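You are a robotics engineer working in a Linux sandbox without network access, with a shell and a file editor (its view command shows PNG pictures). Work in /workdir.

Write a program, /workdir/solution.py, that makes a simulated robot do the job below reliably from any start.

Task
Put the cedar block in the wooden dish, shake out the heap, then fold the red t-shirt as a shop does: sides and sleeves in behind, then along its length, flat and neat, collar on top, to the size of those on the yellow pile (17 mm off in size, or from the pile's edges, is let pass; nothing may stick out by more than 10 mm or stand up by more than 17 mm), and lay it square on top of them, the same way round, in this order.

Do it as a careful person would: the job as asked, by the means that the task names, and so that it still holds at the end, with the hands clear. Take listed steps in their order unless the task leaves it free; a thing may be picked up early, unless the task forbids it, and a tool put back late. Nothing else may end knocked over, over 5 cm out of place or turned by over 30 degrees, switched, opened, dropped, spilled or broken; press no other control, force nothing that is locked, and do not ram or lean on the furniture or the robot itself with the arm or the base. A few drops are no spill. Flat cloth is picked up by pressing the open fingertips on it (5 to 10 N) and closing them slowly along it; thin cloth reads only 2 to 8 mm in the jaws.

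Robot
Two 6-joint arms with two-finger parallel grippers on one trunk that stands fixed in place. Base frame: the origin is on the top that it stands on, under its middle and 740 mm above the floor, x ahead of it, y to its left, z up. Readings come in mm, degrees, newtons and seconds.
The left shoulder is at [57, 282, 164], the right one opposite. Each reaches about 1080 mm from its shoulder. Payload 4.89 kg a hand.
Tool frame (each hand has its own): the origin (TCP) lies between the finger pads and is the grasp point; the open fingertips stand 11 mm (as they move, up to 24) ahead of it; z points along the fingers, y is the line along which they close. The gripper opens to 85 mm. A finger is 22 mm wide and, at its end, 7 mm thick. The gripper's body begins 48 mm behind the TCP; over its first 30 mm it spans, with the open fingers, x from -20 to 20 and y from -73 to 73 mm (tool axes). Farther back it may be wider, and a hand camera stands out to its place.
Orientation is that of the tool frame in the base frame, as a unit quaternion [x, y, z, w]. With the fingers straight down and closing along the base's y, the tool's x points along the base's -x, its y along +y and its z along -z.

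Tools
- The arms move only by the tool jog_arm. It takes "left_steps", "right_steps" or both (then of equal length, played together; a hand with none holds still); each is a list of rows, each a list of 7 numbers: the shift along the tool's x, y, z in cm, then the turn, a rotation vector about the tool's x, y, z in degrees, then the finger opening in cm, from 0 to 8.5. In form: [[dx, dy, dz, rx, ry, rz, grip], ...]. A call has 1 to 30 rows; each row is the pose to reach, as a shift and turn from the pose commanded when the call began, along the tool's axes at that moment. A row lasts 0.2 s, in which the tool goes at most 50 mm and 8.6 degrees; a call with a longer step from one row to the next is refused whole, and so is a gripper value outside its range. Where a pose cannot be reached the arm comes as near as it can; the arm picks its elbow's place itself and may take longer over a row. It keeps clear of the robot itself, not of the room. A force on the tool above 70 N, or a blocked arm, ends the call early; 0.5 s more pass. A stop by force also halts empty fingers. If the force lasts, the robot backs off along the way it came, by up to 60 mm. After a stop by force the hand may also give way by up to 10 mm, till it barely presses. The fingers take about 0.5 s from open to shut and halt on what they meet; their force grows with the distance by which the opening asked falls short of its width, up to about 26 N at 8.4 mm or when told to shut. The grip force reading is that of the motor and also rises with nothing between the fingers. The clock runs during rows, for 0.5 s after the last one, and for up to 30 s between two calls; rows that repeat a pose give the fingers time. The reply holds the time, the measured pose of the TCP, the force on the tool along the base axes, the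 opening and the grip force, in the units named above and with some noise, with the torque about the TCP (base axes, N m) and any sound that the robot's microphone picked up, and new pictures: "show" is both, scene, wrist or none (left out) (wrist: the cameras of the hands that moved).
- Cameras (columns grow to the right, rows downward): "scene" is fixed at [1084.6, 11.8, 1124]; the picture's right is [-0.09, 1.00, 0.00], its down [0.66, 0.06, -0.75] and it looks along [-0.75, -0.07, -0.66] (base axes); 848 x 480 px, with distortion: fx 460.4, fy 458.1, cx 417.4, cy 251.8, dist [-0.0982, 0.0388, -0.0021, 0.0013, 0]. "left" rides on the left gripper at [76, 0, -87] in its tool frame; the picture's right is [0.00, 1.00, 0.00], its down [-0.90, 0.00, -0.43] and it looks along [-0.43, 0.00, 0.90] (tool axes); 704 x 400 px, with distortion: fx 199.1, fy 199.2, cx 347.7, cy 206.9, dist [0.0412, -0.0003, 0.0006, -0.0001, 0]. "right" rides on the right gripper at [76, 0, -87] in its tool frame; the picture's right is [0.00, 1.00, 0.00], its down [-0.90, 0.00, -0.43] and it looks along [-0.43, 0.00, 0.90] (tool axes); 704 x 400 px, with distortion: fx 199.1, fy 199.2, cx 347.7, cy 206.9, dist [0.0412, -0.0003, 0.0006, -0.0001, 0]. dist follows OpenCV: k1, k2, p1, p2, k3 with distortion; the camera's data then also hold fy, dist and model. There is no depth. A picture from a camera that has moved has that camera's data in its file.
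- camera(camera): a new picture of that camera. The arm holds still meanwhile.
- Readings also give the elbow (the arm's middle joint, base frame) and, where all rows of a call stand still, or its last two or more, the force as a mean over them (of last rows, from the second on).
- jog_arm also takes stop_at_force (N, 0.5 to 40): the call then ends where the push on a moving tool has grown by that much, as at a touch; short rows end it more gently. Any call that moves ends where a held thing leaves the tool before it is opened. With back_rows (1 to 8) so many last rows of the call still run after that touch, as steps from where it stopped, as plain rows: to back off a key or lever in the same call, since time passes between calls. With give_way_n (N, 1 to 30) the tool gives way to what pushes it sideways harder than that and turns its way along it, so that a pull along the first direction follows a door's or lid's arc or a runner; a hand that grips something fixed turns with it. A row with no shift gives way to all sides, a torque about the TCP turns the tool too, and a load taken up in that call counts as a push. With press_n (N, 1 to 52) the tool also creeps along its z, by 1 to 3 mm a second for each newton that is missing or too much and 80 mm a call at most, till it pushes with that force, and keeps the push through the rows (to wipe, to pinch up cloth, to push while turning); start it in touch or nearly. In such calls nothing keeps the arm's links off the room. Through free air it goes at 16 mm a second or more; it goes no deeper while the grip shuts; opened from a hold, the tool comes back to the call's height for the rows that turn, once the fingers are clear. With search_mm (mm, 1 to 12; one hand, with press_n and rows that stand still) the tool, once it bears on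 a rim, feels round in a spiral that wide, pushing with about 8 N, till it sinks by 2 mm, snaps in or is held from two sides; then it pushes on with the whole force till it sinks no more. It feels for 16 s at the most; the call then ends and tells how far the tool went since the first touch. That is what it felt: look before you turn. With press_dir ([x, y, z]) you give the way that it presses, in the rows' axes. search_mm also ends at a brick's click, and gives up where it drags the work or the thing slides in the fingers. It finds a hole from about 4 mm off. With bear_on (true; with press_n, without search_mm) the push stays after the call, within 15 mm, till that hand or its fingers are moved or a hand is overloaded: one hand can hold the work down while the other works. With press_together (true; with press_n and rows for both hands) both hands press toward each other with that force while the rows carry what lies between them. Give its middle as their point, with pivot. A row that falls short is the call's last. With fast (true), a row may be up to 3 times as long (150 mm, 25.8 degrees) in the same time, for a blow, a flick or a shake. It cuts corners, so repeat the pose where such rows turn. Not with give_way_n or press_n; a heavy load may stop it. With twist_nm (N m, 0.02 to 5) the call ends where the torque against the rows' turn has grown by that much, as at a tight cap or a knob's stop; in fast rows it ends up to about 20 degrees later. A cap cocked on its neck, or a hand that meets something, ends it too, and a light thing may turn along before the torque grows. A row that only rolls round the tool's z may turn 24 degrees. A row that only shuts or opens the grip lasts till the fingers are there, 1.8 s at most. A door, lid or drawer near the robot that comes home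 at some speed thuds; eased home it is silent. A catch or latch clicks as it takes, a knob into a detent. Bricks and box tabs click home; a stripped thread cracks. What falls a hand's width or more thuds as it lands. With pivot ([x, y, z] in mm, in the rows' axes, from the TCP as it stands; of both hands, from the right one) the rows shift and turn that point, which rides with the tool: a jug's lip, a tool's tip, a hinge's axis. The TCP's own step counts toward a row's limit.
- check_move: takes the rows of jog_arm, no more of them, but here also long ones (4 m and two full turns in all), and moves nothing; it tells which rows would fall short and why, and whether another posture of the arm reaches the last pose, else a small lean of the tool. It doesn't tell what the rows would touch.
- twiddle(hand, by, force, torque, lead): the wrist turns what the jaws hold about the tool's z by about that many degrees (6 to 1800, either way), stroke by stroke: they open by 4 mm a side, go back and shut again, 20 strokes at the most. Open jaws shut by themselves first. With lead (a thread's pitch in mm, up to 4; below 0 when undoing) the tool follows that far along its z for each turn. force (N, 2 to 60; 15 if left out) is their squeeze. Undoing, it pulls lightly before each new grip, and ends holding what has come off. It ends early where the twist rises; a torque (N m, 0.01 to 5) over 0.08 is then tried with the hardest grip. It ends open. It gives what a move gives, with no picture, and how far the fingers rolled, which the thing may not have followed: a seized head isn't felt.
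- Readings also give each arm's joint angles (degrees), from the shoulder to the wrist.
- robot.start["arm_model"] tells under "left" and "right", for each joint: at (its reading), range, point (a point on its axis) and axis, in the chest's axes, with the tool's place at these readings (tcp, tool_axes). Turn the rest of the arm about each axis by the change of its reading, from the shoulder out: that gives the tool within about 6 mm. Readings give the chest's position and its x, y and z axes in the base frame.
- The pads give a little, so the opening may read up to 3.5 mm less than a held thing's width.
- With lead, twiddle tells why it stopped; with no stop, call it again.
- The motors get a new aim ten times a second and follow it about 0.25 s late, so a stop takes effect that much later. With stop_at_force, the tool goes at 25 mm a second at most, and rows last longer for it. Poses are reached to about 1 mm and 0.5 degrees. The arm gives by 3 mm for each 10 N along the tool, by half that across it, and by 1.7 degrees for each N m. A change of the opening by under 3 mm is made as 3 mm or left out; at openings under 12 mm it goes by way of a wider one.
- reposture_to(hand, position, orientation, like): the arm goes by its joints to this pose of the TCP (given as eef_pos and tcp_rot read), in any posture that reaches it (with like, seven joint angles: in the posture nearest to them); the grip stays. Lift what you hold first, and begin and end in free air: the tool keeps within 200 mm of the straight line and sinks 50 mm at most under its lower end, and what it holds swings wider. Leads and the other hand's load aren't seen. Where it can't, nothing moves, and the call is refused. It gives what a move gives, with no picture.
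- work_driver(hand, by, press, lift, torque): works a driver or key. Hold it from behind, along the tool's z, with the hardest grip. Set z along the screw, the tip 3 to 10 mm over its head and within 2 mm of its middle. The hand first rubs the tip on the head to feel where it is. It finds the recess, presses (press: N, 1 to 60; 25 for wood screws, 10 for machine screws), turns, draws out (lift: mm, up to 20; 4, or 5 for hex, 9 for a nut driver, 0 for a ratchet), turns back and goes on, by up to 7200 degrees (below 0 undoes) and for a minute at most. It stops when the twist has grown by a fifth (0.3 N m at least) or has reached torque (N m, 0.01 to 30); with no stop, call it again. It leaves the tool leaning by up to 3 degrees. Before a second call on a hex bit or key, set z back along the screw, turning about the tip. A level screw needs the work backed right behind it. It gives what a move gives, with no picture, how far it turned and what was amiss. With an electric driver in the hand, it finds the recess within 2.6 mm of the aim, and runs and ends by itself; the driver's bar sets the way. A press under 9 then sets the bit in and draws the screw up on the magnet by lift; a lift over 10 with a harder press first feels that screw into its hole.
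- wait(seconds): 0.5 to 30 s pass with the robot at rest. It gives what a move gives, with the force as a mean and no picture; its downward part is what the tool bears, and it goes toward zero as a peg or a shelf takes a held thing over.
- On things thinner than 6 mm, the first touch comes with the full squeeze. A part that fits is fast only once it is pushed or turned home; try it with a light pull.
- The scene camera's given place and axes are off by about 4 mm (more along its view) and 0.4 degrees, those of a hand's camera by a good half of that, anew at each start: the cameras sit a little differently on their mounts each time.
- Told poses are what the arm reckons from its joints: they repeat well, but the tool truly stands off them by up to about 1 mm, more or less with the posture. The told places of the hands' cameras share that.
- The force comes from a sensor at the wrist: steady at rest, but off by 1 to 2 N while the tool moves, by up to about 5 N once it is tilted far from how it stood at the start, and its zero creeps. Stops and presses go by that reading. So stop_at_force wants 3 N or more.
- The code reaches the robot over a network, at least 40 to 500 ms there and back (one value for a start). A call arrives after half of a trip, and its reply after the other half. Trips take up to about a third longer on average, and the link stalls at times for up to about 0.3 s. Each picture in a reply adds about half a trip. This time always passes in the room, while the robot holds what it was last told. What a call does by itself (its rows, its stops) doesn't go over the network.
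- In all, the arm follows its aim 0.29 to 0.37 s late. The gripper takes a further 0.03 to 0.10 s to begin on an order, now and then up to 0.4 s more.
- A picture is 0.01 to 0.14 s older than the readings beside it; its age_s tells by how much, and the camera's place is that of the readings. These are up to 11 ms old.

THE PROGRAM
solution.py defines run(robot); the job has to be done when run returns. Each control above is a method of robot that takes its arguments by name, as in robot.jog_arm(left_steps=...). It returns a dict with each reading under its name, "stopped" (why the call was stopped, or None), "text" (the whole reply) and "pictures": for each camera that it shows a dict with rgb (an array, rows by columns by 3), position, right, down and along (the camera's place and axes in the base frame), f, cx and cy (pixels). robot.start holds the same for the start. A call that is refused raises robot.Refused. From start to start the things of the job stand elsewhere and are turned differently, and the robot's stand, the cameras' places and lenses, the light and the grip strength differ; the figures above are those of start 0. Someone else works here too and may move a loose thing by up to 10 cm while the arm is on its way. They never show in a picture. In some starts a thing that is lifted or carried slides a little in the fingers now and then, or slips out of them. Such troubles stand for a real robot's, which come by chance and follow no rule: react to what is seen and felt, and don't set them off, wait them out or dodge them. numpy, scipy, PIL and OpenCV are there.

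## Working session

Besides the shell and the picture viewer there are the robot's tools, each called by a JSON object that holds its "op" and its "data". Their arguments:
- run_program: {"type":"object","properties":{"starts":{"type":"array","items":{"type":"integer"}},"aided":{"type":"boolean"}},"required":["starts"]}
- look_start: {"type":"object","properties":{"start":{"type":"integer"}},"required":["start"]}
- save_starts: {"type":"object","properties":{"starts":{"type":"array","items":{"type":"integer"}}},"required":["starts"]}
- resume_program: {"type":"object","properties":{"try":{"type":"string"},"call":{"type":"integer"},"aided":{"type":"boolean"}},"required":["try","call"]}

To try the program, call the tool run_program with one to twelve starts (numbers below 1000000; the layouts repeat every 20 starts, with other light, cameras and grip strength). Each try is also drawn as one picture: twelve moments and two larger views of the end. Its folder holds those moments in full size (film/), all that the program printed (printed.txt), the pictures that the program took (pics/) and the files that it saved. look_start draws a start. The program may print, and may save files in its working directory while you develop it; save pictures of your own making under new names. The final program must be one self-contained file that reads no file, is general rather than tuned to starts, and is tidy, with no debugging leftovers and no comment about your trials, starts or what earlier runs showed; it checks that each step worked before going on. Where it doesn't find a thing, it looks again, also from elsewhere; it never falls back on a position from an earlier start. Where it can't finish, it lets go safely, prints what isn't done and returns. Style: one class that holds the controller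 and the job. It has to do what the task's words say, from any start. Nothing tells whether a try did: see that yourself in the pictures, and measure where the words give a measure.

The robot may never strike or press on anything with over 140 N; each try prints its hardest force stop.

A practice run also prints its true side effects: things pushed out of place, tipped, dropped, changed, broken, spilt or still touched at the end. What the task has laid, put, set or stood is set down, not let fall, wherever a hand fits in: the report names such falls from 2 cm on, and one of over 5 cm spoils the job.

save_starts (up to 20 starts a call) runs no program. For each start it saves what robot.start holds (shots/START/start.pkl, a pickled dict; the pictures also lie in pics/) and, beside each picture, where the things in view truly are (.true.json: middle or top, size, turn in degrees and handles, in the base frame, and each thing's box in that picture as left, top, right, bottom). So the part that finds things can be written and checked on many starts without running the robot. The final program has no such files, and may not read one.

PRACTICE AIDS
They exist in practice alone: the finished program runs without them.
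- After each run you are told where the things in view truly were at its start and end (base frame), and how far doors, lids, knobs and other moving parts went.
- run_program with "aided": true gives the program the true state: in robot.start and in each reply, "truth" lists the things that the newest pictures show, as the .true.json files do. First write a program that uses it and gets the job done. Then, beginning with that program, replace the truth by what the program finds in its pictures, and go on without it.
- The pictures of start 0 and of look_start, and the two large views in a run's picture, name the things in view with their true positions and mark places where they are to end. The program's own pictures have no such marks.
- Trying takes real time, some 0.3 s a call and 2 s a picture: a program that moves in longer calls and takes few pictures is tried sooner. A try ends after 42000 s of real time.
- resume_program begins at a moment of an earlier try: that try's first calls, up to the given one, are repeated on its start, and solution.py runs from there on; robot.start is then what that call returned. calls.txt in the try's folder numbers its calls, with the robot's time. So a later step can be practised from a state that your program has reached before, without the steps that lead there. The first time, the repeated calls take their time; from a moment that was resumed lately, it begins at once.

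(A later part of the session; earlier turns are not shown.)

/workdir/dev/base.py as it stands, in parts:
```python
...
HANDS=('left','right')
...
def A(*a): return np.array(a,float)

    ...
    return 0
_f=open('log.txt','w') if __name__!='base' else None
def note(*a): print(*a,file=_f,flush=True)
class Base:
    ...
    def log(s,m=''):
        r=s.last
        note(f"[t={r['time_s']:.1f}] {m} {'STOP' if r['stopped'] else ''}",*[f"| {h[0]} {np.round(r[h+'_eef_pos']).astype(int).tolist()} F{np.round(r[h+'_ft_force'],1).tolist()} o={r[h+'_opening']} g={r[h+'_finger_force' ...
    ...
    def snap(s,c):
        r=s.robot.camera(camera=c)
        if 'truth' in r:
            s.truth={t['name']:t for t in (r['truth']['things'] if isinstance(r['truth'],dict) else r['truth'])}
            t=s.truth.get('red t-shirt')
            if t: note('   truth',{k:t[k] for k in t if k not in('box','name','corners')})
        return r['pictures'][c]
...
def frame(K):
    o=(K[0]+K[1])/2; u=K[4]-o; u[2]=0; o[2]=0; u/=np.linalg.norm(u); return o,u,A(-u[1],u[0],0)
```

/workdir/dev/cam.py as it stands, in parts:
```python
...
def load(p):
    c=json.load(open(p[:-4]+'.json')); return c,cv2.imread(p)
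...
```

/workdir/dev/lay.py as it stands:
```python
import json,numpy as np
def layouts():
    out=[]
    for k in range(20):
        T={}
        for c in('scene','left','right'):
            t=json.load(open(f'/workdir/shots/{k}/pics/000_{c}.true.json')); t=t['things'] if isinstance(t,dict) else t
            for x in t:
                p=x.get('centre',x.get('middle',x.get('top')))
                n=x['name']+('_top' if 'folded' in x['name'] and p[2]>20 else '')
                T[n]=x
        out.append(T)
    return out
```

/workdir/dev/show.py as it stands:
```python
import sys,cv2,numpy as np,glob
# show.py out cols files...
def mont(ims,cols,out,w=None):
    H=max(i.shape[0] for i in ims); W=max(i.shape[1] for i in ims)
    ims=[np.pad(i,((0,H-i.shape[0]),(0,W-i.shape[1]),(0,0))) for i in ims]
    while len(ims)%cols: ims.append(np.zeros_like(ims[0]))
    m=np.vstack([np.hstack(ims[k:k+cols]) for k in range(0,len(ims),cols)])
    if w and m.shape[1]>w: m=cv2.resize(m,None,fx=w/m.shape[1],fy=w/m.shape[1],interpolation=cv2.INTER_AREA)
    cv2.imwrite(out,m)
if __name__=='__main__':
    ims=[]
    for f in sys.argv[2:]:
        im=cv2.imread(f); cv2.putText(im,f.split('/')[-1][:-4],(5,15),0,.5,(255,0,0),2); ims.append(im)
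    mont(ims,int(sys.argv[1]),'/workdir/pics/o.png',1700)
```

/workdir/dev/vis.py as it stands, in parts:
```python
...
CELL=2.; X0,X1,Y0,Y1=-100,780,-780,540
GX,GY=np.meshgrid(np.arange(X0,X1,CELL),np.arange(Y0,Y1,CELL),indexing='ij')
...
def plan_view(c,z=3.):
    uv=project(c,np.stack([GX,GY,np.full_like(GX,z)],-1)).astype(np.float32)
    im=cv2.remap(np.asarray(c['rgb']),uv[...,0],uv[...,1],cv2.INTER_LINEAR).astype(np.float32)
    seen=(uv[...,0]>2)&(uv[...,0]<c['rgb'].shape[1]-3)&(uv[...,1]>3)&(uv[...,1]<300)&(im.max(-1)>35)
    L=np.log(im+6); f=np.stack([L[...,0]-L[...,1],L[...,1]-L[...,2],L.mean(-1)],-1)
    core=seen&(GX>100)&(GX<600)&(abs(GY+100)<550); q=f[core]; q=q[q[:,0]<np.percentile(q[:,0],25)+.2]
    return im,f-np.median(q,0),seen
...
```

```bash
cd /workdir; cat > dev/kin.py <<'E'
LIMITS=np.array([[-170,170],[-95,112],[2,164],[-66,273],[-170,170],[-175,175]])
def arm(hand,p,M):
    """p (n,3), M (n,3,3) -> joints (n,6), reach ok, link points dict"""
    m=A(1,-1 if hand=='left' else 1,1); z=M[...,2]*m; x=M[...,0]*m; up=A(0,0,1)
    B=A(60,-420,164); W=p*m-242*z; v=W-B; r=np.maximum(np.hypot(v[:,0],v[:,1]),1)
    j1=np.arctan2(v[:,1],v[:,0])-np.arcsin(np.minimum(134/r,1)); o=0*j1
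    d=np.stack([np.cos(j1),np.sin(j1),o],1); n=np.cross(up,d); dot=lambda a,b:(a*b).sum(1)
    a=np.cross(z,n); sn=np.linalg.norm(a,axis=1); a=a/np.maximum(sn,1e-6)[:,None]; j6=np.arctan2(sn,dot(z,n))
    w=W-100*a-B; u,t=dot(w,d),w[:,2]; c=(u*u+t*t-425**2-392**2)/(2*425*392)
    j4=np.arccos(np.clip(c,-1,1)); j2=np.arctan2(u,t)-np.arctan2(392*np.sin(j4),425+392*np.cos(j4))
    j5=j2+j4+np.arctan2(a[:,2],dot(a,d)); j7=np.arctan2(dot(np.cross(x,a),z),-dot(x,a))
    E=B+425*(np.sin(j2)[:,None]*d+np.cos(j2)[:,None]*up); W1=B+u[:,None]*d+t[:,None]*up; Bn=B+0*n
    chain=[Bn-100*up,Bn,B+138*n,E+138*n,E,W1,W-100*a,W]
    pts=np.stack([q*m for q in chain]+[p-60*M[...,2],p+M@A(76,0,-87)],1)
    return np.degrees(np.stack([j1,j2,j4,j5,j6,j7],1)),(r>140)&(abs(c)<1),pts
LINKS=[(0,1,62,2),(1,2,60,3),(2,3,52,7),(3,4,60,3),(4,5,42,8),(5,6,42,3),(6,7,42,3),(7,8,40,5),(9,9,24,1)]
WEIGHT=np.array([np.eye(10)[a]*(1-f)+np.eye(10)[b]*f for a,b,r,n in LINKS for f in np.linspace(0,1,n)]); RADIUS=np.array([r for a,b,r,n in LINKS for f in range(n)],float)
OWNER=np.array([k for k,l in enumerate(LINKS) for f in range(l[3])])
E
cat > /tmp/t.py <<'E'
import sys,json,time,pickle,glob,re; sys.path.insert(0,'dev')
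exec(open('dev/base.py').read().replace("open('log.txt','w')","None")); exec(open('dev/kin.py').read())
fail=[];ok=[];body=[];okb=[];other={}
for f in glob.glob('runs/013_*/cm.pkl'):
    for paths,t in pickle.load(open(f,'rb')):
        S={};Q={}
        for h in HANDS:
            p=np.array([a for a,b in paths[h]]); M=Rot.from_quat([b for a,b in paths[h]]).as_matrix(); Q[h],_,P=arm(h,p,M); S[h]=WEIGHT@P
        D=np.linalg.norm(S['left'][:,:,None]-S['right'][:,None],axis=-1)-RADIUS[:,None]-RADIUS
        g=D.reshape(25,-1).min(1); w=[np.unravel_index(d.argmin(),d.shape) for d in D]
        first=26;why=None
        for h,rows,r,y in re.findall(r'(left|right) hand would fall short: row ([\d, ]+) \(row (\d+): ([^;]*);',t):
            r=int(r)
            if 'other arm' in y:
                if r<first: first,why=r,y
            else:
                i=r-1; own=np.linalg.norm(S[h][i][:,None]-S[h][i][None],axis=-1)-RADIUS[:,None]-RADIUS; own=own[np.ix_(OWNER>=5,OWNER<=2)].min()
                other.setdefault(y,[]).append((h,r,paths[h][i][0].round().tolist(),Q[h][i].round().tolist(),round(own)))
        if 1<first<26: fail.append((round(g[first-1]),OWNER[w[first-1][0]],OWNER[w[first-1][1]]))
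print(sorted([(a,int(b),int(c)) for a,b,c in fail],reverse=True)[:40], len(fail), np.percentile([f[0] for f in fail],[5,50,95]))
for k,v in other.items():
    print(k,len(v)); [print('   ',x) for x in v[:14]]
E
python3 /tmp/t.py
```

```text
[(46, 7, 1), (37, 7, 1), (17, 6, 5), (15, 6, 5), (14, 5, 6), (13, 6, 5), (12, 6, 5), (11, 6, 5), (11, 6, 5), (11, 5, 6), (4, 6, 5), (4, 6, 5), (3, 6, 5), (-3, 5, 6), (-3, 5, 6), (-3, 5, 6), (-4, 6, 6), (-4, 6, 5), (-4, 6, 5), (-4, 6, 5), (-5, 6, 6), (-5, 6, 6), (-5, 6, 6), (-5, 6, 5), (-5, 6, 5), (-6, 6, 6), (-6, 6, 5), (-6, 6, 5), (-6, 5, 6), (-7, 6, 6), (-7, 6, 6), (-7, 6, 5), (-7, 5, 6), (-8, 6, 6), (-8, 5, 6), (-9, 6, 6), (-9, 6, 6), (-9, 6, 6), (-9, 6, 6), (-9, 6, 6)] 118 [-10.    -9.    12.15]
the arm would meet the robot's body 11
    ('left', 1, [63.0, 54.0, 60.0], [68.0, -4.0, 141.0, 137.0, 90.0, -8.0], 156)
    ('right', 1, [220.0, -276.0, 60.0], [4.0, -41.0, 159.0, 118.0, 90.0, -21.0], 19)
    ('right', 1, [244.0, -262.0, 60.0], [-24.0, -33.0, 156.0, 100.0, 69.0, -139.0], 48)
    ('right', 1, [244.0, -325.0, 60.0], [-13.0, -44.0, 159.0, 115.0, 90.0, -137.0], 45)
    ('left', 1, [51.0, -264.0, 60.0], [81.0, 31.0, 110.0, 171.0, 94.0, 6.0], 275)
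    ('left', 1, [89.0, 39.0, 60.0], [65.0, -1.0, 138.0, 137.0, 90.0, 19.0], 167)
    ('left', 1, [34.0, 26.0, 60.0], [76.0, 5.0, 155.0, 190.0, 94.0, 6.0], 71)
    ('left', 1, [6.0, -138.0, 60.0], [76.0, 19.0, 132.0, 178.0, 77.0, -24.0], 200)
    ('right', 1, [210.0, -293.0, 60.0], [-3.0, -50.0, 160.0, 110.0, 90.0, -8.0], -12)
    ('right', 1, [170.0, -320.0, 250.0], [-40.0, -51.0, 130.0, 49.0, 87.0, -84.0], 47)
    ('right', 1, [77.0, -39.0, 60.0], [67.0, -1.0, 138.0, 137.0, 90.0, -3.0], 167)
joint 6 at its end (1 is at the shoulder) 22
    ('left', 1, [424.0, -2.0, 60.0], [35.0, 20.0, 111.0, 132.0, 90.0, -145.0], 271)
    ('right', 1, [423.0, -422.0, 60.0], [-22.0, -4.0, 141.0, 137.0, 90.0, 158.0], 154)
    ('left', 1, [447.0, -62.0, 250.0], [39.0, 16.0, 85.0, 102.0, 90.0, -165.0], 298)
    ('right', 1, [680.0, 69.0, 60.0], [29.0, 48.0, 64.0, 112.0, 90.0, -162.0], 298)
    ('left', 1, [565.0, 29.0, 60.0], [26.0, 29.0, 97.0, 126.0, 90.0, -175.0], 296)
    ('left', 1, [478.0, -15.0, 60.0], [44.0, 34.0, 92.0, 112.0, 117.0, -152.0], 298)
    ('left', 1, [314.0, 191.0, 60.0], [19.0, -8.0, 144.0, 136.0, 90.0, -169.0], 139)
    ('right', 1, [562.0, 117.0, 250.0], [36.0, 33.0, 61.0, 94.0, 90.0, -164.0], 298)
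    ('left', 1, [573.0, -214.0, 60.0], [42.0, 52.0, 57.0, 109.0, 90.0, -163.0], 298)
    ('left', 1, [585.0, -196.0, 60.0], [40.0, 51.0, 59.0, 109.0, 90.0, -158.0], 298)
    ('right', 1, [477.0, -70.0, 60.0], [26.0, 19.0, 113.0, 132.0, 90.0, -169.0], 266)
    ('right', 1, [579.0, -20.0, 60.0], [26.0, 31.0, 94.0, 125.0, 90.0, -167.0], 298)
    ('left', 1, [654.0, -110.0, 250.0], [41.0, 49.0, 37.0, 82.0, 120.0, -171.0], 298)
    ('right', 1, [573.0, -34.0, 250.0], [25.0, 20.0, 81.0, 101.0, 90.0, -172.0], 298)
```

```bash
cd /workdir; cat > /tmp/t.py <<'E'
import sys,json,time,pickle,glob,re; sys.path.insert(0,'dev')
exec(open('dev/base.py').read().replace("open('log.txt','w')","None")); exec(open('dev/vis.py').read())
from show import mont
ims=[]
for k in (6,10,14,19):
    S=pickle.load(open(f'runs/013_start{k}/shots.pkl','rb'))
    for n in ('R1','R2','L2'):
        im,f,seen=plan_view(S[n],0); o=np.clip(im,0,255).astype(np.uint8)[...,::-1].copy()
        for x in range(0,800,100): cv2.putText(o,str(x),(0,int((x-X0)/CELL)+4),0,.4,(255,0,0))
        cv2.putText(o,f'{k} {n}',(300,14),0,.5,(255,0,0),2); ims.append(o)
mont(ims,3,'pics/o.png',1800); print(S['R1'].keys(),S['R1']['rgb'].shape)
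E
python3 /tmp/t.py
```

```text
dict_keys(['position', 'right', 'down', 'along', 'f', 'cx', 'cy', 'fy', 'dist', 'model', 'age_s', 'rgb', 'truth']) (400, 704, 3)
```

View /workdir/pics/o.png

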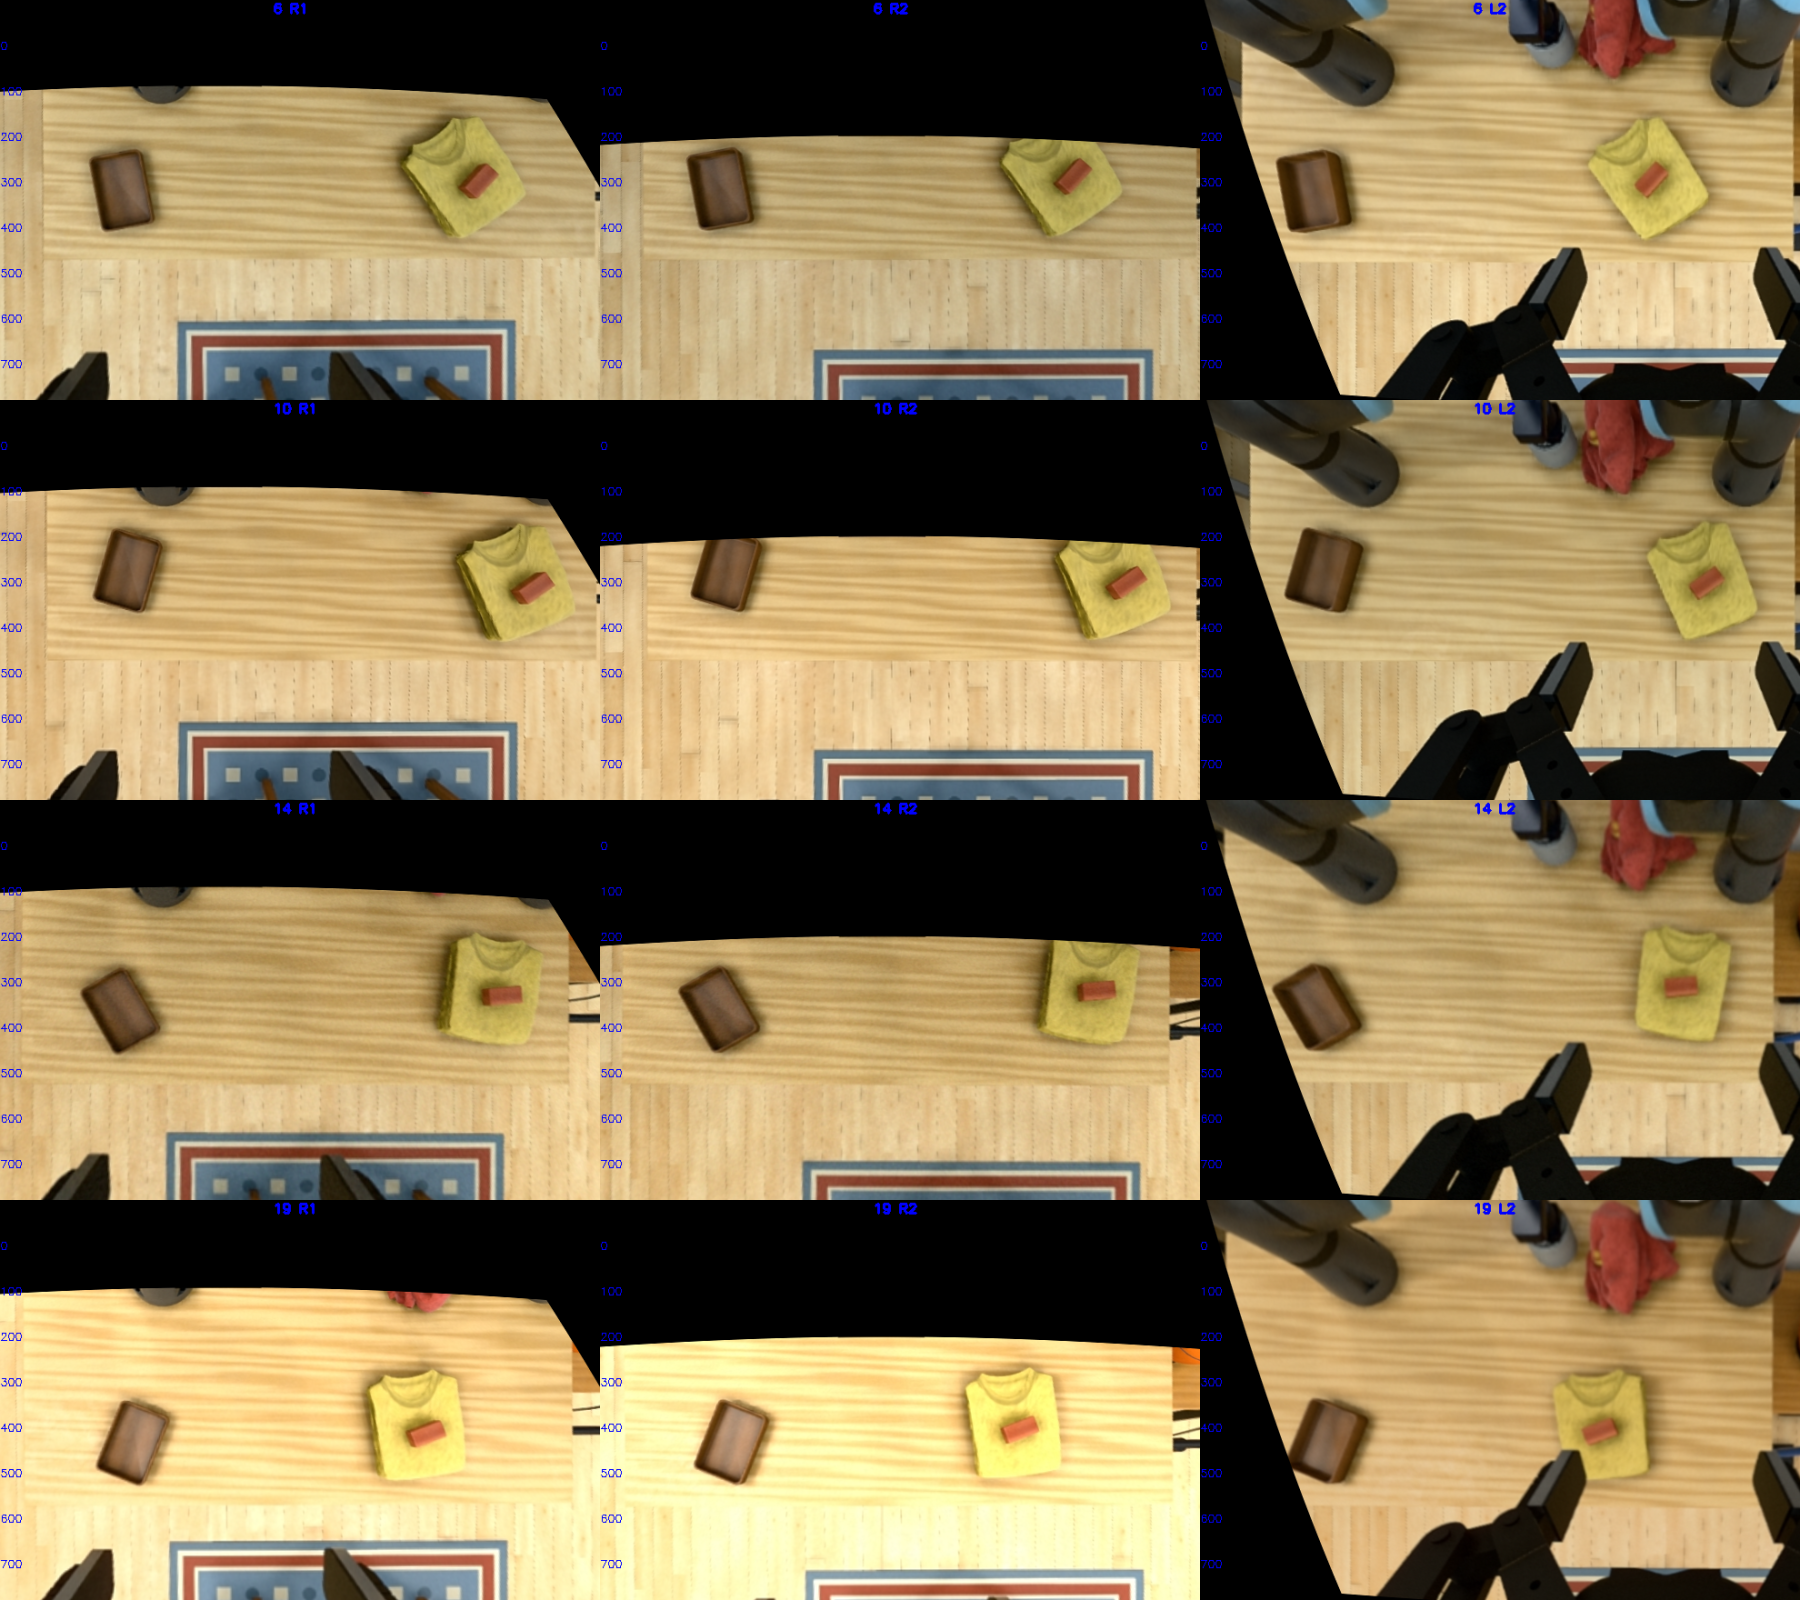

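```bash
cd /workdir; cat > /tmp/t.py <<'E'
import sys,json,time,pickle,glob,re; sys.path.insert(0,'dev')
exec(open('dev/base.py').read().replace("open('log.txt','w')","None")); exec(open('dev/vis.py').read())
from lay import layouts
L=layouts(); np.set_printoptions(precision=2,suppress=True,linewidth=200)
def edge(c1,c2):
    band=(GY[0]>-400)&(GY[0]<-20); H=[];S=[]
    for c in (c1,c2):
        im,f,seen=plan_view(c,0); g=np.log(im[...,1:].sum(-1)+10); H.append((ndi.gaussian_filter(g,(1,3))-ndi.gaussian_filter(g,(4,12)))[:,band]); S.append(seen[:,band])
    ok=ndi.binary_erosion(S[0]&S[1],iterations=6,border_value=1); a,b=H[0]*ok,H[1]*ok
    a=a-a.mean(1,keepdims=True); b=b-b.mean(1,keepdims=True)
    r=2*(a*b).sum(1)/((a*a).sum(1)+(b*b).sum(1)+1e-9); x=GX[:,0]; use=(x>330)&(ok.mean(1)>.5)
    return x[np.argmax(np.cumsum((r-.4)*use))],r
for k in (0,1,3,6,7,8,10,13,14,15,18,19):
    S=pickle.load(open(f'runs/013_start{k}/shots.pkl','rb')); t=L[k]; out=[]
    def med(n,p,z,r):
        im,f,seen=plan_view(S[n],z); m=(np.hypot(GX-p[0],GY-p[1])<r)&seen
        return np.median(f[m],0) if m.any() else np.zeros(3)
    P=A(*t['folded child t-shirt_top']['centre'][:2],0); d=t['wooden dish']; d=d.get('top',d.get('centre'))
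    e,r=edge(S['R1'],S['R2'])
    print(k,'pile',med('L1',P+[70,0,0],42,25),'blk',med('L1',t['cedar block']['centre'],60,12),'dish',med('R1',d,5,35),'heap',med('L2',t['red t-shirt']['centre'],40,50),'edge',e,edge(S['R3'],S['R2'])[0],r[int((e-X0)/2)+np.array([-40,-20,-10,-5,5,10,20])])
E
python3 /tmp/t.py
```

```text
0 pile [-0.05  0.28 -0.01] blk [ 0.48 -0.02 -0.55] dish [ 0.1  -0.15 -0.53] heap [ 0.68 -0.24 -0.62] edge 620.0 620.0 [ 0.96  0.98  0.96  0.95  0.39  0.2  -0.17]
1 pile [-0.05  0.29 -0.03] blk [ 0.5   0.02 -0.58] dish [ 0.15 -0.04 -0.64] heap [ 0.66 -0.24 -0.58] edge 634.0 626.0 [ 0.98  0.99  0.97  0.97  0.15  0.1  -0.02]
3 pile [-0.08  0.23 -0.02] blk [ 0.51 -0.05 -0.43] dish [ 0.13 -0.04 -0.58] heap [ 0.58 -0.26 -0.49] edge 640.0 626.0 [ 0.98  0.83  0.96  0.53  0.17  0.26 -0.08]
6 pile [-0.04  0.36 -0.16] blk [ 0.52  0.09 -0.66] dish [ 0.11 -0.09 -0.56] heap [ 0.78 -0.13 -0.88] edge 468.0 470.0 [ 0.98  0.94  0.96  0.96  0.15  0.33 -0.1 ]
7 pile [-0.05  0.3  -0.06] blk [ 0.47 -0.01 -0.55] dish [ 0.11 -0.11 -0.51] heap [ 0.73 -0.2  -0.69] edge 628.0 628.0 [0.99 0.99 0.99 0.98 0.22 0.06 0.24]
8 pile [-0.05  0.27 -0.04] blk [ 0.44  0.02 -0.53] dish [ 0.05 -0.16 -0.34] heap [ 0.62 -0.2  -0.62] edge 632.0 618.0 [0.97 0.98 0.94 0.7  0.2  0.04 0.07]
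10 pile [-0.04  0.36 -0.18] blk [ 0.51  0.09 -0.7 ] dish [ 0.13 -0.04 -0.65] heap [ 0.77 -0.14 -0.89] edge 472.0 482.0 [0.99 0.99 0.98 0.96 0.35 0.43 0.14]
13 pile [-0.05  0.31 -0.03] blk [ 0.48  0.03 -0.56] dish [ 0.12 -0.06 -0.58] heap [ 0.74 -0.17 -0.72] edge 632.0 600.0 [ 0.99  0.96  0.97  0.28 -0.07  0.06  0.01]
14 pile [-0.05  0.32 -0.12] blk [ 0.52  0.11 -0.7 ] dish [ 0.13 -0.05 -0.6 ] heap [ 0.71 -0.16 -0.81] edge 534.0 534.0 [0.98 0.98 0.93 0.8  0.1  0.41 0.5 ]
15 pile [-0.04  0.35 -0.13] blk [ 0.53  0.17 -0.76] dish [ 0.07 -0.16 -0.47] heap [ 0.71 -0.12 -0.87] edge 528.0 518.0 [0.98 0.97 0.96 0.8  0.19 0.36 0.45]
18 pile [-0.05  0.31 -0.04] blk [ 0.49  0.1  -0.59] dish [ 0.15  0.06 -0.69] heap [ 0.66 -0.16 -0.55] edge 622.0 622.0 [0.96 0.98 0.94 0.92 0.36 0.17 0.14]
19 pile [-0.04  0.31 -0.07] blk [ 0.44  0.   -0.52] dish [ 0.11 -0.14 -0.46] heap [ 0.67 -0.17 -0.68] edge 570.0 570.0 [0.96 0.84 0.92 0.87 0.49 0.34 0.21]
```

```bash
mkdir -p /workdir/src; cd /workdir; grep -h stretch runs/00[6-8]*/printed.txt runs/00[6-8]*/log.txt 2>/dev/null | cut -c1-150 | head -24
cat > src/a_head.py <<'E'
"""Put the block in the dish, shake out the red t-shirt, fold it and lay it on the yellow pile.

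Lengths are in mm and angles in degrees, in the base frame. A hand's pose is seven numbers:
the place of the fingertips (x, y, z), the yaw of the tool (the fingers close at right angles
to it), the lean of the wrist away from the upright (along x and y) and the finger opening.
"""
import cv2
import numpy as np
from scipy import ndimage
from scipy.spatial.transform import Rotation

HANDS = ("left", "right")


def vec(*numbers):
    return np.array(numbers, float)


def heading(angle):
    angle = np.radians(angle)
    return np.stack([np.cos(angle), np.sin(angle)], -1)


def bearing(direction):
    return np.degrees(np.arctan2(direction[..., 1], direction[..., 0]))


def wrap(angle):
    return (angle + 180) % 360 - 180


def length(vector):
    return np.linalg.norm(vector, axis=-1)


def unit(vector):
    return vector / np.maximum(length(vector), 1e-9)[..., None]


def leftward(direction):
    return np.stack([-direction[..., 1], direction[..., 0]], -1)


def pose(place, height, yaw, opening=0.0, lean=(0.0, 0.0)):
    return vec(place[0], place[1], height, yaw, lean[0], lean[1], opening)


def along(corners, step):
    """Points spread evenly along a chain of corners."""
    points = []
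    for a, b in zip(corners, corners[1:]):
        count = max(1, round(length(b - a) / step))
        points += [a + (b - a) * (k + 0.5) / count for k in range(count)]
    return np.array(points)


# ---------------------------------------------------------------------------- the arms

SHOULDER = vec(60, -420, 164)
JOINT_RANGE = np.array([[-170, 170], [-95, 112], [2, 158], [-66, 273], [15, 165], [-175, 175]])
# Each link is a row of balls between two points of the arm: first, last, radius, count.
LINKS = {"foot": (0, 1, 72, 2), "shoulder": (1, 2, 78, 3), "upper arm": (2, 3, 56, 7),
         "elbow": (3, 4, 70, 3), "forearm": (4, 5, 45, 8), "wrist": (5, 6, 50, 3),
         "knuckle": (6, 7, 44, 3), "hand": (7, 8, 40, 5), "camera": (9, 9, 26, 1),
         "fingers": (10, 11, 26, 2)}
BALL_MIX = np.array([np.eye(12)[a] * (1 - f) + np.eye(12)[b] * f
                     for a, b, _, count in LINKS.values() for f in np.linspace(0, 1, count)])
BALL_LINK = np.array([k for k, link in enumerate(LINKS.values()) for _ in range(link[3])])
BALL_RADIUS = np.array([link[2] for link in LINKS.values()], float)[BALL_LINK]
LEANS = np.array([(x, y) for x in range(-56, 57, 8) for y in range(-56, 57, 8) if np.hypot(x, y) <= 57], float)


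def finger_reach(opening):
    """How far the fingertips stand ahead of the TCP."""
    return 24 - 57 * (1 - np.sqrt(1 - ((opening / 2 - 5) / 57) ** 2))


def tilting(lean):
    lean = np.radians(lean)
    return Rotation.from_rotvec(np.stack([-lean[..., 1], lean[..., 0], 0 * lean[..., 0]], -1)).as_matrix()


def tool_frames(poses):
    """TCP places and tool axes (as columns) of a list of poses."""
    upright = np.zeros((len(poses), 3, 3))
    upright[:, :2, 0] = -heading(poses[:, 3])
    upright[:, :2, 1] = heading(poses[:, 3] + 90)
    upright[:, 2, 2] = -1
    axes = tilting(poses[:, 4:6]) @ upright
    return poses[:, :3] - axes[..., 2] * finger_reach(poses[:, 6:]), axes


def arm_shape(hand, poses):
    """Balls that cover the arm in its elbow-up posture, and the room left to its joints' ends."""
    def dot(a, b):
        return (a * b).sum(1)

    tcp, axes = tool_frames(poses)
    side = -1 if hand == "left" else 1
    mirror, up = vec(1, side, 1), vec(0, 0, 1)
    tool_x, tool_z = axes[..., 0] * mirror, axes[..., 2] * mirror
    wrist = tcp * mirror - 242 * tool_z
    radius = np.maximum(length((wrist - SHOULDER)[:, :2]), 1)
    pan = np.radians(bearing(wrist - SHOULDER)) - np.arcsin(np.minimum(134 / radius, 1))
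    out = np.stack([np.cos(pan), np.sin(pan), 0 * pan], 1)
    inward = np.cross(up, out)
    knuckle = unit(np.cross(tool_z, inward))
    reach, rise = dot(wrist - 100 * knuckle - SHOULDER, out), (wrist - 100 * knuckle - SHOULDER)[:, 2]
    cosine = (reach ** 2 + rise ** 2 - 425 ** 2 - 392 ** 2) / (2 * 425 * 392)
    bend = np.arccos(np.clip(cosine, -1, 1))
    lift = np.arctan2(reach, rise) - np.arctan2(392 * np.sin(bend), 425 + 392 * np.cos(bend))
    joints = np.degrees(np.stack([
        pan, lift, bend, lift + bend + np.arctan2(knuckle[:, 2], dot(knuckle, out)),
        np.arccos(np.clip(dot(tool_z, inward), -1, 1)),
        np.arctan2(dot(np.cross(tool_x, knuckle), tool_z), -dot(tool_x, knuckle))], 1))
    joints[:, 5] += 360 * np.round((joints[:, 0] - side * poses[:, 3] - joints[:, 5]) / 360)
    room = 5 * np.minimum(joints - JOINT_RANGE[:, 0], JOINT_RANGE[:, 1] - joints).min(1)
    room = np.minimum.reduce([room, radius - 160, (0.96 - cosine) * 300])
    shoulder = SHOULDER + 0 * out
    elbow = shoulder + 425 * (np.sin(lift)[:, None] * out + np.cos(lift)[:, None] * up)
    chain = [shoulder - 100 * up, shoulder, shoulder + 138 * inward, elbow + 138 * inward, elbow,
             shoulder + reach[:, None] * out + rise[:, None] * up, wrist - 100 * knuckle, wrist]
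    on_tool = [(0, 0, -70), (76, 0, -87), (0, 42, -45), (0, -42, -45)]
    points = [p * mirror for p in chain] + [tcp + axes @ vec(*p) for p in on_tool]
    return (BALL_MIX @ np.stack(points, 1)).astype(np.float32), room


def ball_gap(balls, others, mine=slice(None), theirs=slice(None)):
    a, b = balls[..., mine, :], others[..., theirs, :]
    squares = (a * a).sum(-1)[..., None] + (b * b).sum(-1)[..., None, :] - 2 * a @ np.swapaxes(b, -1, -2)
    gaps = np.sqrt(np.maximum(squares, 0)) - (BALL_RADIUS[mine][:, None] + BALL_RADIUS[theirs]).astype(np.float32)
    return gaps.min((-1, -2))


def arm_room(hand, poses, table_edge):
    """The arm's balls and their least distance from its own body, the mast, the top and the room.

    The bench stands between a wall on the left and a pillar on the right.
    """
    balls, room = arm_shape(hand, poses)
    x, y, z = np.moveaxis(balls, -1, 0)
    behind = min(table_edge - 625, 0)
    wall = np.hypot(np.maximum(x - behind + 65, 0), np.maximum(477 - y, 0))
    pillar = np.hypot(np.maximum(x - behind - 70, 0), np.maximum(y + 532, 0))
    mast = np.minimum(np.hypot(x + 7 + 0.165 * z, y) - 24, length(balls - vec(15, -35, 125)) - 45)
    moving = BALL_LINK >= 2
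    gaps = [(np.minimum.reduce([wall, pillar, mast]) - BALL_RADIUS)[:, moving].min(1),
            (z - BALL_RADIUS)[:, moving & (BALL_LINK <= 6)].min(1) - 45,
            ball_gap(balls, balls, BALL_LINK >= 6, BALL_LINK <= 2) - 10, room]
    return balls, np.minimum.reduce(gaps)


def best_leans(hand, path, fixed, others, table_edge):
    """Lean the wrist along a path of poses, as little as keeps the arm clear of everything."""
    options = np.repeat(path[:, None], len(LEANS), 1)
    options[..., 4:6] += LEANS
    balls, room = arm_room(hand, options.reshape(-1, 7), table_edge)
    balls = balls.reshape(len(path), len(LEANS), -1, 3)
    room = np.minimum(room.reshape(len(path), -1), ball_gap(balls, others[:, None]) - 8)
    lean = length(options[..., 4:6])
    cost = length(LEANS) ** 2 / 10 + np.maximum(16 - room, 0) ** 2 * 4 + np.maximum(lean - 50, 0) ** 2 * 20
    cost += 1e9 * (fixed[:, None] & (length(LEANS) > 0))
    change = length(LEANS[:, None] - LEANS)
    change = np.where(change < 12, change ** 2 / 3, 1e9)
    total, came_from = cost[0], []
    for row in cost[1:]:
        came_from.append((total + change).argmin(1))
        total = row + (total + change).min(1)
    picks = [total.argmin()]
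    for previous in came_from[::-1]:
        picks.append(previous[picks[-1]])
    extra = LEANS[picks[::-1]]
    extra[~fixed] = ndimage.gaussian_filter1d(extra, 0.8, axis=0, mode="nearest")[~fixed]
    return path + np.pad(extra, ((0, 0), (4, 1)))


E
cat > src/b_see.py <<'E'
# ---------------------------------------------------------------------------- the pictures

CELL = 2.0
CORNER = vec(-200, -780)
GRID = np.stack(np.meshgrid(np.arange(CORNER[0], 780, CELL), np.arange(CORNER[1], 560, CELL), indexing="ij"), -1)


def plan_view(picture, height):
    """A picture as seen from straight above on a level plane.

    Gives redness, yellowness and brightness, each relative to the bare top, and where it saw.
    """
    rays = np.dstack([GRID, np.full(GRID.shape[:2], float(height))]) - picture["position"]
    depth = np.maximum(rays @ picture["along"], 1e-3)
    x, y = rays @ picture["right"] / depth, rays @ picture["down"] / depth
    k1, k2, p1, p2, k3 = picture["dist"]
    r2 = np.minimum(x * x + y * y, 6)
    gain = 1 + k1 * r2 + k2 * r2 ** 2 + k3 * r2 ** 3
    column = picture["cx"] + picture["f"] * (x * gain + 2 * p1 * x * y + p2 * (r2 + 2 * x * x))
    row = picture["cy"] + picture["fy"] * (y * gain + p1 * (r2 + 2 * y * y) + 2 * p2 * x * y)
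    rgb = np.asarray(picture["rgb"])
    seen = (r2 < 6) & (column > 2) & (column < rgb.shape[1] - 3) & (row > 3) & (row < 0.75 * rgb.shape[0])
    column, row = (np.where(seen, a, -9).astype(np.float32) for a in (column, row))
    image = cv2.remap(rgb, column, row, cv2.INTER_LINEAR).astype(np.float32)
    logs = np.log(image + 6)
    colour = np.dstack([logs[..., 0] - logs[..., 1], logs[..., 1] - logs[..., 2], logs.mean(-1)])
    wood = colour[seen & (GRID[..., 0] < 650) & (abs(GRID[..., 1] + 100) < 550)]
    wood = wood[wood[:, 2] > np.percentile(wood[:, 2], 90) - 0.45]
    return colour - np.median(wood, 0), seen & (colour[..., 2] > np.median(wood[:, 2]) - 1.7)


def cells(points):
    return (np.asarray(points, float) - CORNER) / CELL


def sample(field, points):
    return ndimage.map_coordinates(field.astype(np.float32, copy=False), np.moveaxis(cells(points), -1, 0),
                                   order=1, mode="nearest")


def painted(outline):
    image = np.zeros(GRID.shape[:2], np.uint8)
    cv2.fillPoly(image, [np.round(cells(outline)[:, ::-1] * 8).astype(np.int32)], 1, shift=3)
    return image > 0


def depth_in(mask):
    """Distance from the mask's border: positive inside, negative outside."""
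    inside, outside = (cv2.distanceTransform(m.astype(np.uint8), cv2.DIST_L2, 5) for m in (mask, ~mask))
    return np.where(mask, inside - 0.5, 0.5 - np.minimum(outside, 999)) * CELL


def patches(mask, least_area):
    """The connected parts of a mask with their holes filled, largest first."""
    mask = cv2.morphologyEx(mask.astype(np.uint8), cv2.MORPH_OPEN, np.ones((3, 3), np.uint8))
    count, labels, stats, _ = cv2.connectedComponentsWithStats(mask, connectivity=4)
    order = sorted(range(1, count), key=lambda k: -stats[k, cv2.CC_STAT_AREA])
    return [painted(border(labels == k)) for k in order if stats[k, cv2.CC_STAT_AREA] * CELL ** 2 >= least_area]


def border(mask):
    """The mask's outline, running anticlockwise."""
    contours = cv2.findContours(mask.astype(np.uint8), cv2.RETR_EXTERNAL, cv2.CHAIN_APPROX_NONE)[0]
    points = CORNER + max(contours, key=len)[:, 0, ::-1] * CELL
    return points if cv2.contourArea(points.astype(np.float32), True) > 0 else points[::-1]


def rectangle(mask):
    """Middle, direction of the long side, length and width of the box round a mask."""
    middle, (a, b), angle = cv2.minAreaRect(GRID[mask].astype(np.float32))
    return vec(*middle), angle if a > b else angle + 90, max(a, b), min(a, b)


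def front_edge(first, second):
    """The top ends where two views from different places no longer agree on its plane."""
    band = (GRID[0, :, 1] > -400) & (GRID[0, :, 1] < -20)
    grains, both = [], True
    for picture in (first, second):
        colour, seen = plan_view(picture, 0)
        grain = ndimage.gaussian_filter(colour[..., 2], (1, 3)) - ndimage.gaussian_filter(colour[..., 2], (4, 12))
        grains.append(grain[:, band])
        both = both & ndimage.binary_erosion(seen, iterations=6)[:, band]
    a, b = (g * both - (g * both).mean(1, keepdims=True) for g in grains)
    agreement = 2 * (a * b).sum(1) / ((a * a + b * b).sum(1) + 1e-9)
    usable = (GRID[:, 0, 0] > 330) & (both.mean(1) > 0.4)
    return GRID[np.argmax(np.cumsum((agreement - 0.6) * usable)), 0, 0]


# ---------------------------------------------------------------------------- the shirt's pattern

# Half of the flat shirt, as (up from the hem, out from the middle).
HEM, ARMPIT, CUFF_LOW, CUFF_TIP, SHOULDER_SEAM = vec(0, 148), vec(256, 148), vec(248, 184), vec(318, 241), vec(390, 136)
NECKLINE = np.array([(405, 94), (416, 64), (434, 51), (425, 0)], float)
FLIP = vec(1, -1)


def both_halves(points):
    return np.vstack([points, points[::-1] * FLIP])


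SHIRT = both_halves(np.vstack([HEM, ARMPIT, CUFF_LOW, CUFF_TIP, SHOULDER_SEAM, NECKLINE]))
TRUNK = both_halves(np.vstack([HEM, ARMPIT, SHOULDER_SEAM, NECKLINE]))
TOP_EDGE = both_halves(along(np.vstack([SHOULDER_SEAM, NECKLINE]), 10))
HEM_EDGE = both_halves(along(np.vstack([vec(0, 0), HEM, vec(235, 148)]), 10))
TRUNK_EDGE = np.vstack([TOP_EDGE, HEM_EDGE])
FOLDED = both_halves(np.vstack([vec(205, 0), vec(205, 94), NECKLINE]))


def warp_terms(points):
    u, v = (points[..., 0] - 215) / 200, points[..., 1] / 200
    return np.stack([u, v, u * v, u * u, v * v], -1)


def placed(fit, points):
    """Where points of the pattern lie, for a fit (x, y, heading in radians, ten terms of warp)."""
    points = np.asarray(points, float)
    local = points - vec(215, 0) + warp_terms(points) @ fit[3:].reshape(2, 5).T
    up = heading(np.degrees(fit[2]))
    return fit[:2] + local[..., :1] * up + local[..., 1:] * leftward(up)


def fit_edge(depth, edge, fit, give, known=None):
    """Slide, turn and slightly warp a part of the pattern's outline onto the border of a mask."""
    slope = np.gradient(ndimage.gaussian_filter(depth, 1), CELL)
    terms, fit = warp_terms(edge), fit.copy()
    for reach, stiffness in ((30, 120), (20, 40), (20, 20), (12, 8), (12, 4), (8, 2.4), (8, 1.6), (6, 1.2), (6, 1.2)):
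        points = placed(fit, edge)
        miss = sample(depth, points)
        normal = np.stack([sample(s, points) for s in slope], -1)
        up = heading(np.degrees(fit[2]))
        jacobian = np.column_stack([normal, (normal * leftward(points - fit[:2])).sum(1) / 200,
                                    terms * (normal @ up)[:, None], terms * (normal @ leftward(up))[:, None]])
        weight = (1 if known is None else sample(known, points)) / (1 + (miss / reach) ** 2)
        hold = np.r_[np.full(3, 0.01), np.full(10, stiffness / give)]
        step = np.linalg.solve(jacobian.T @ (jacobian * weight[:, None]) + np.diag(hold),
                               -jacobian.T @ (weight * miss) - hold * np.r_[0, 0, 0, fit[3:]])
        step[2] /= 200
        fit += step
    return fit


def match(depth, points, slack=8):
    return np.exp(-(sample(depth, points) / slack) ** 2).mean(-1)


def rigid(place, angle):
    return np.r_[place, np.radians(angle), np.zeros(10)]


E
```

```text
[t=37.6] stretch stop=None | l [381, 103, 308] F[0.7, -1.2, -1.2] o=0.0 g=20.9 | r [396, -71, 600] F[0.7, 0.0, -1.0] o=7.0 g=14.4
[t=39.0] stretch stop=None | l [381, 103, 308] F[0.6, -1.2, -1.0] o=0.0 g=20.8 | r [397, -91, 600] F[1.0, 0.0, -0.1] o=7.0 g=14.2
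[t=40.4] stretch stop=None | l [381, 103, 308] F[0.9, -1.3, -1.0] o=0.0 g=20.9 | r [396, -111, 600] F[0.2, 0.1, -0.3] o=7.0 g=13.9
[t=41.8] stretch stop=None | l [381, 103, 308] F[0.7, -1.3, -1.0] o=0.0 g=20.8 | r [396, -131, 600] F[0.8, 0.3, -0.4] o=7.0 g=13.9
[t=38.1] stretch stop=None | l [387, 96, 309] F[1.2, 0.0, -2.5] o=0.0 g=25.2 | r [399, -70, 597] F[-0.5, 0.6, -1.0] o=8.0 g=9.0
[t=39.2] stretch stop=None | l [387, 96, 309] F[1.2, 0.4, -2.5] o=0.0 g=25.7 | r [399, -90, 596] F[0.0, -0.1, -0.8] o=8.0 g=8.9
[t=40.3] stretch stop=None | l [387, 96, 309] F[1.3, 0.2, -2.6] o=0.0 g=25.1 | r [399, -110, 596] F[0.1, -0.2, -0.8] o=8.0 g=8.4
[t=41.5] stretch stop=None | l [387, 96, 309] F[1.5, 0.3, -2.6] o=0.0 g=25.0 | r [399, -130, 597] F[0.0, -0.2, -0.1] o=8.0 g=8.9
[t=36.0] stretch stop=None | l [519, 126, 478] F[-0.5, -14.5, -1.7] o=5.3 g=43.1 | r [519, -305, 480] F[0.2, 15.3, 1.0] o=5.9 g=28.0
[t=56.2] stretch 240 -0.1  | l [479, 40, 418] F[0.5, 0.5, 0.2] o=2.0 g=44.4 | r [482, -198, 417] F[-0.5, 0.2, -0.6] o=5.6 g=27.0
[t=57.5] stretch 256 0.6  | l [480, 48, 418] F[1.3, -0.7, 0.7] o=2.0 g=43.6 | r [481, -206, 418] F[-0.2, 0.4, -0.5] o=5.6 g=26.6
[t=58.4] stretch 272 1.1  | l [479, 55, 418] F[-0.7, -0.8, 0.0] o=2.0 g=44.2 | r [482, -214, 418] F[-0.5, 1.5, -0.4] o=5.6 g=26.7
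[t=59.4] stretch 288 3.4  | l [480, 63, 419] F[-0.2, -3.2, 0.0] o=2.0 g=44.2 | r [481, -221, 418] F[-0.1, 3.5, -0.5] o=5.6 g=27.3
[t=80.6] stretch 243 3.1  | l [519, 36, 437] F[-0.3, -2.9, -0.7] o=3.3 g=30.7 | r [481, -203, 436] F[0.2, 3.3, -0.8] o=3.3 g=40.1
```

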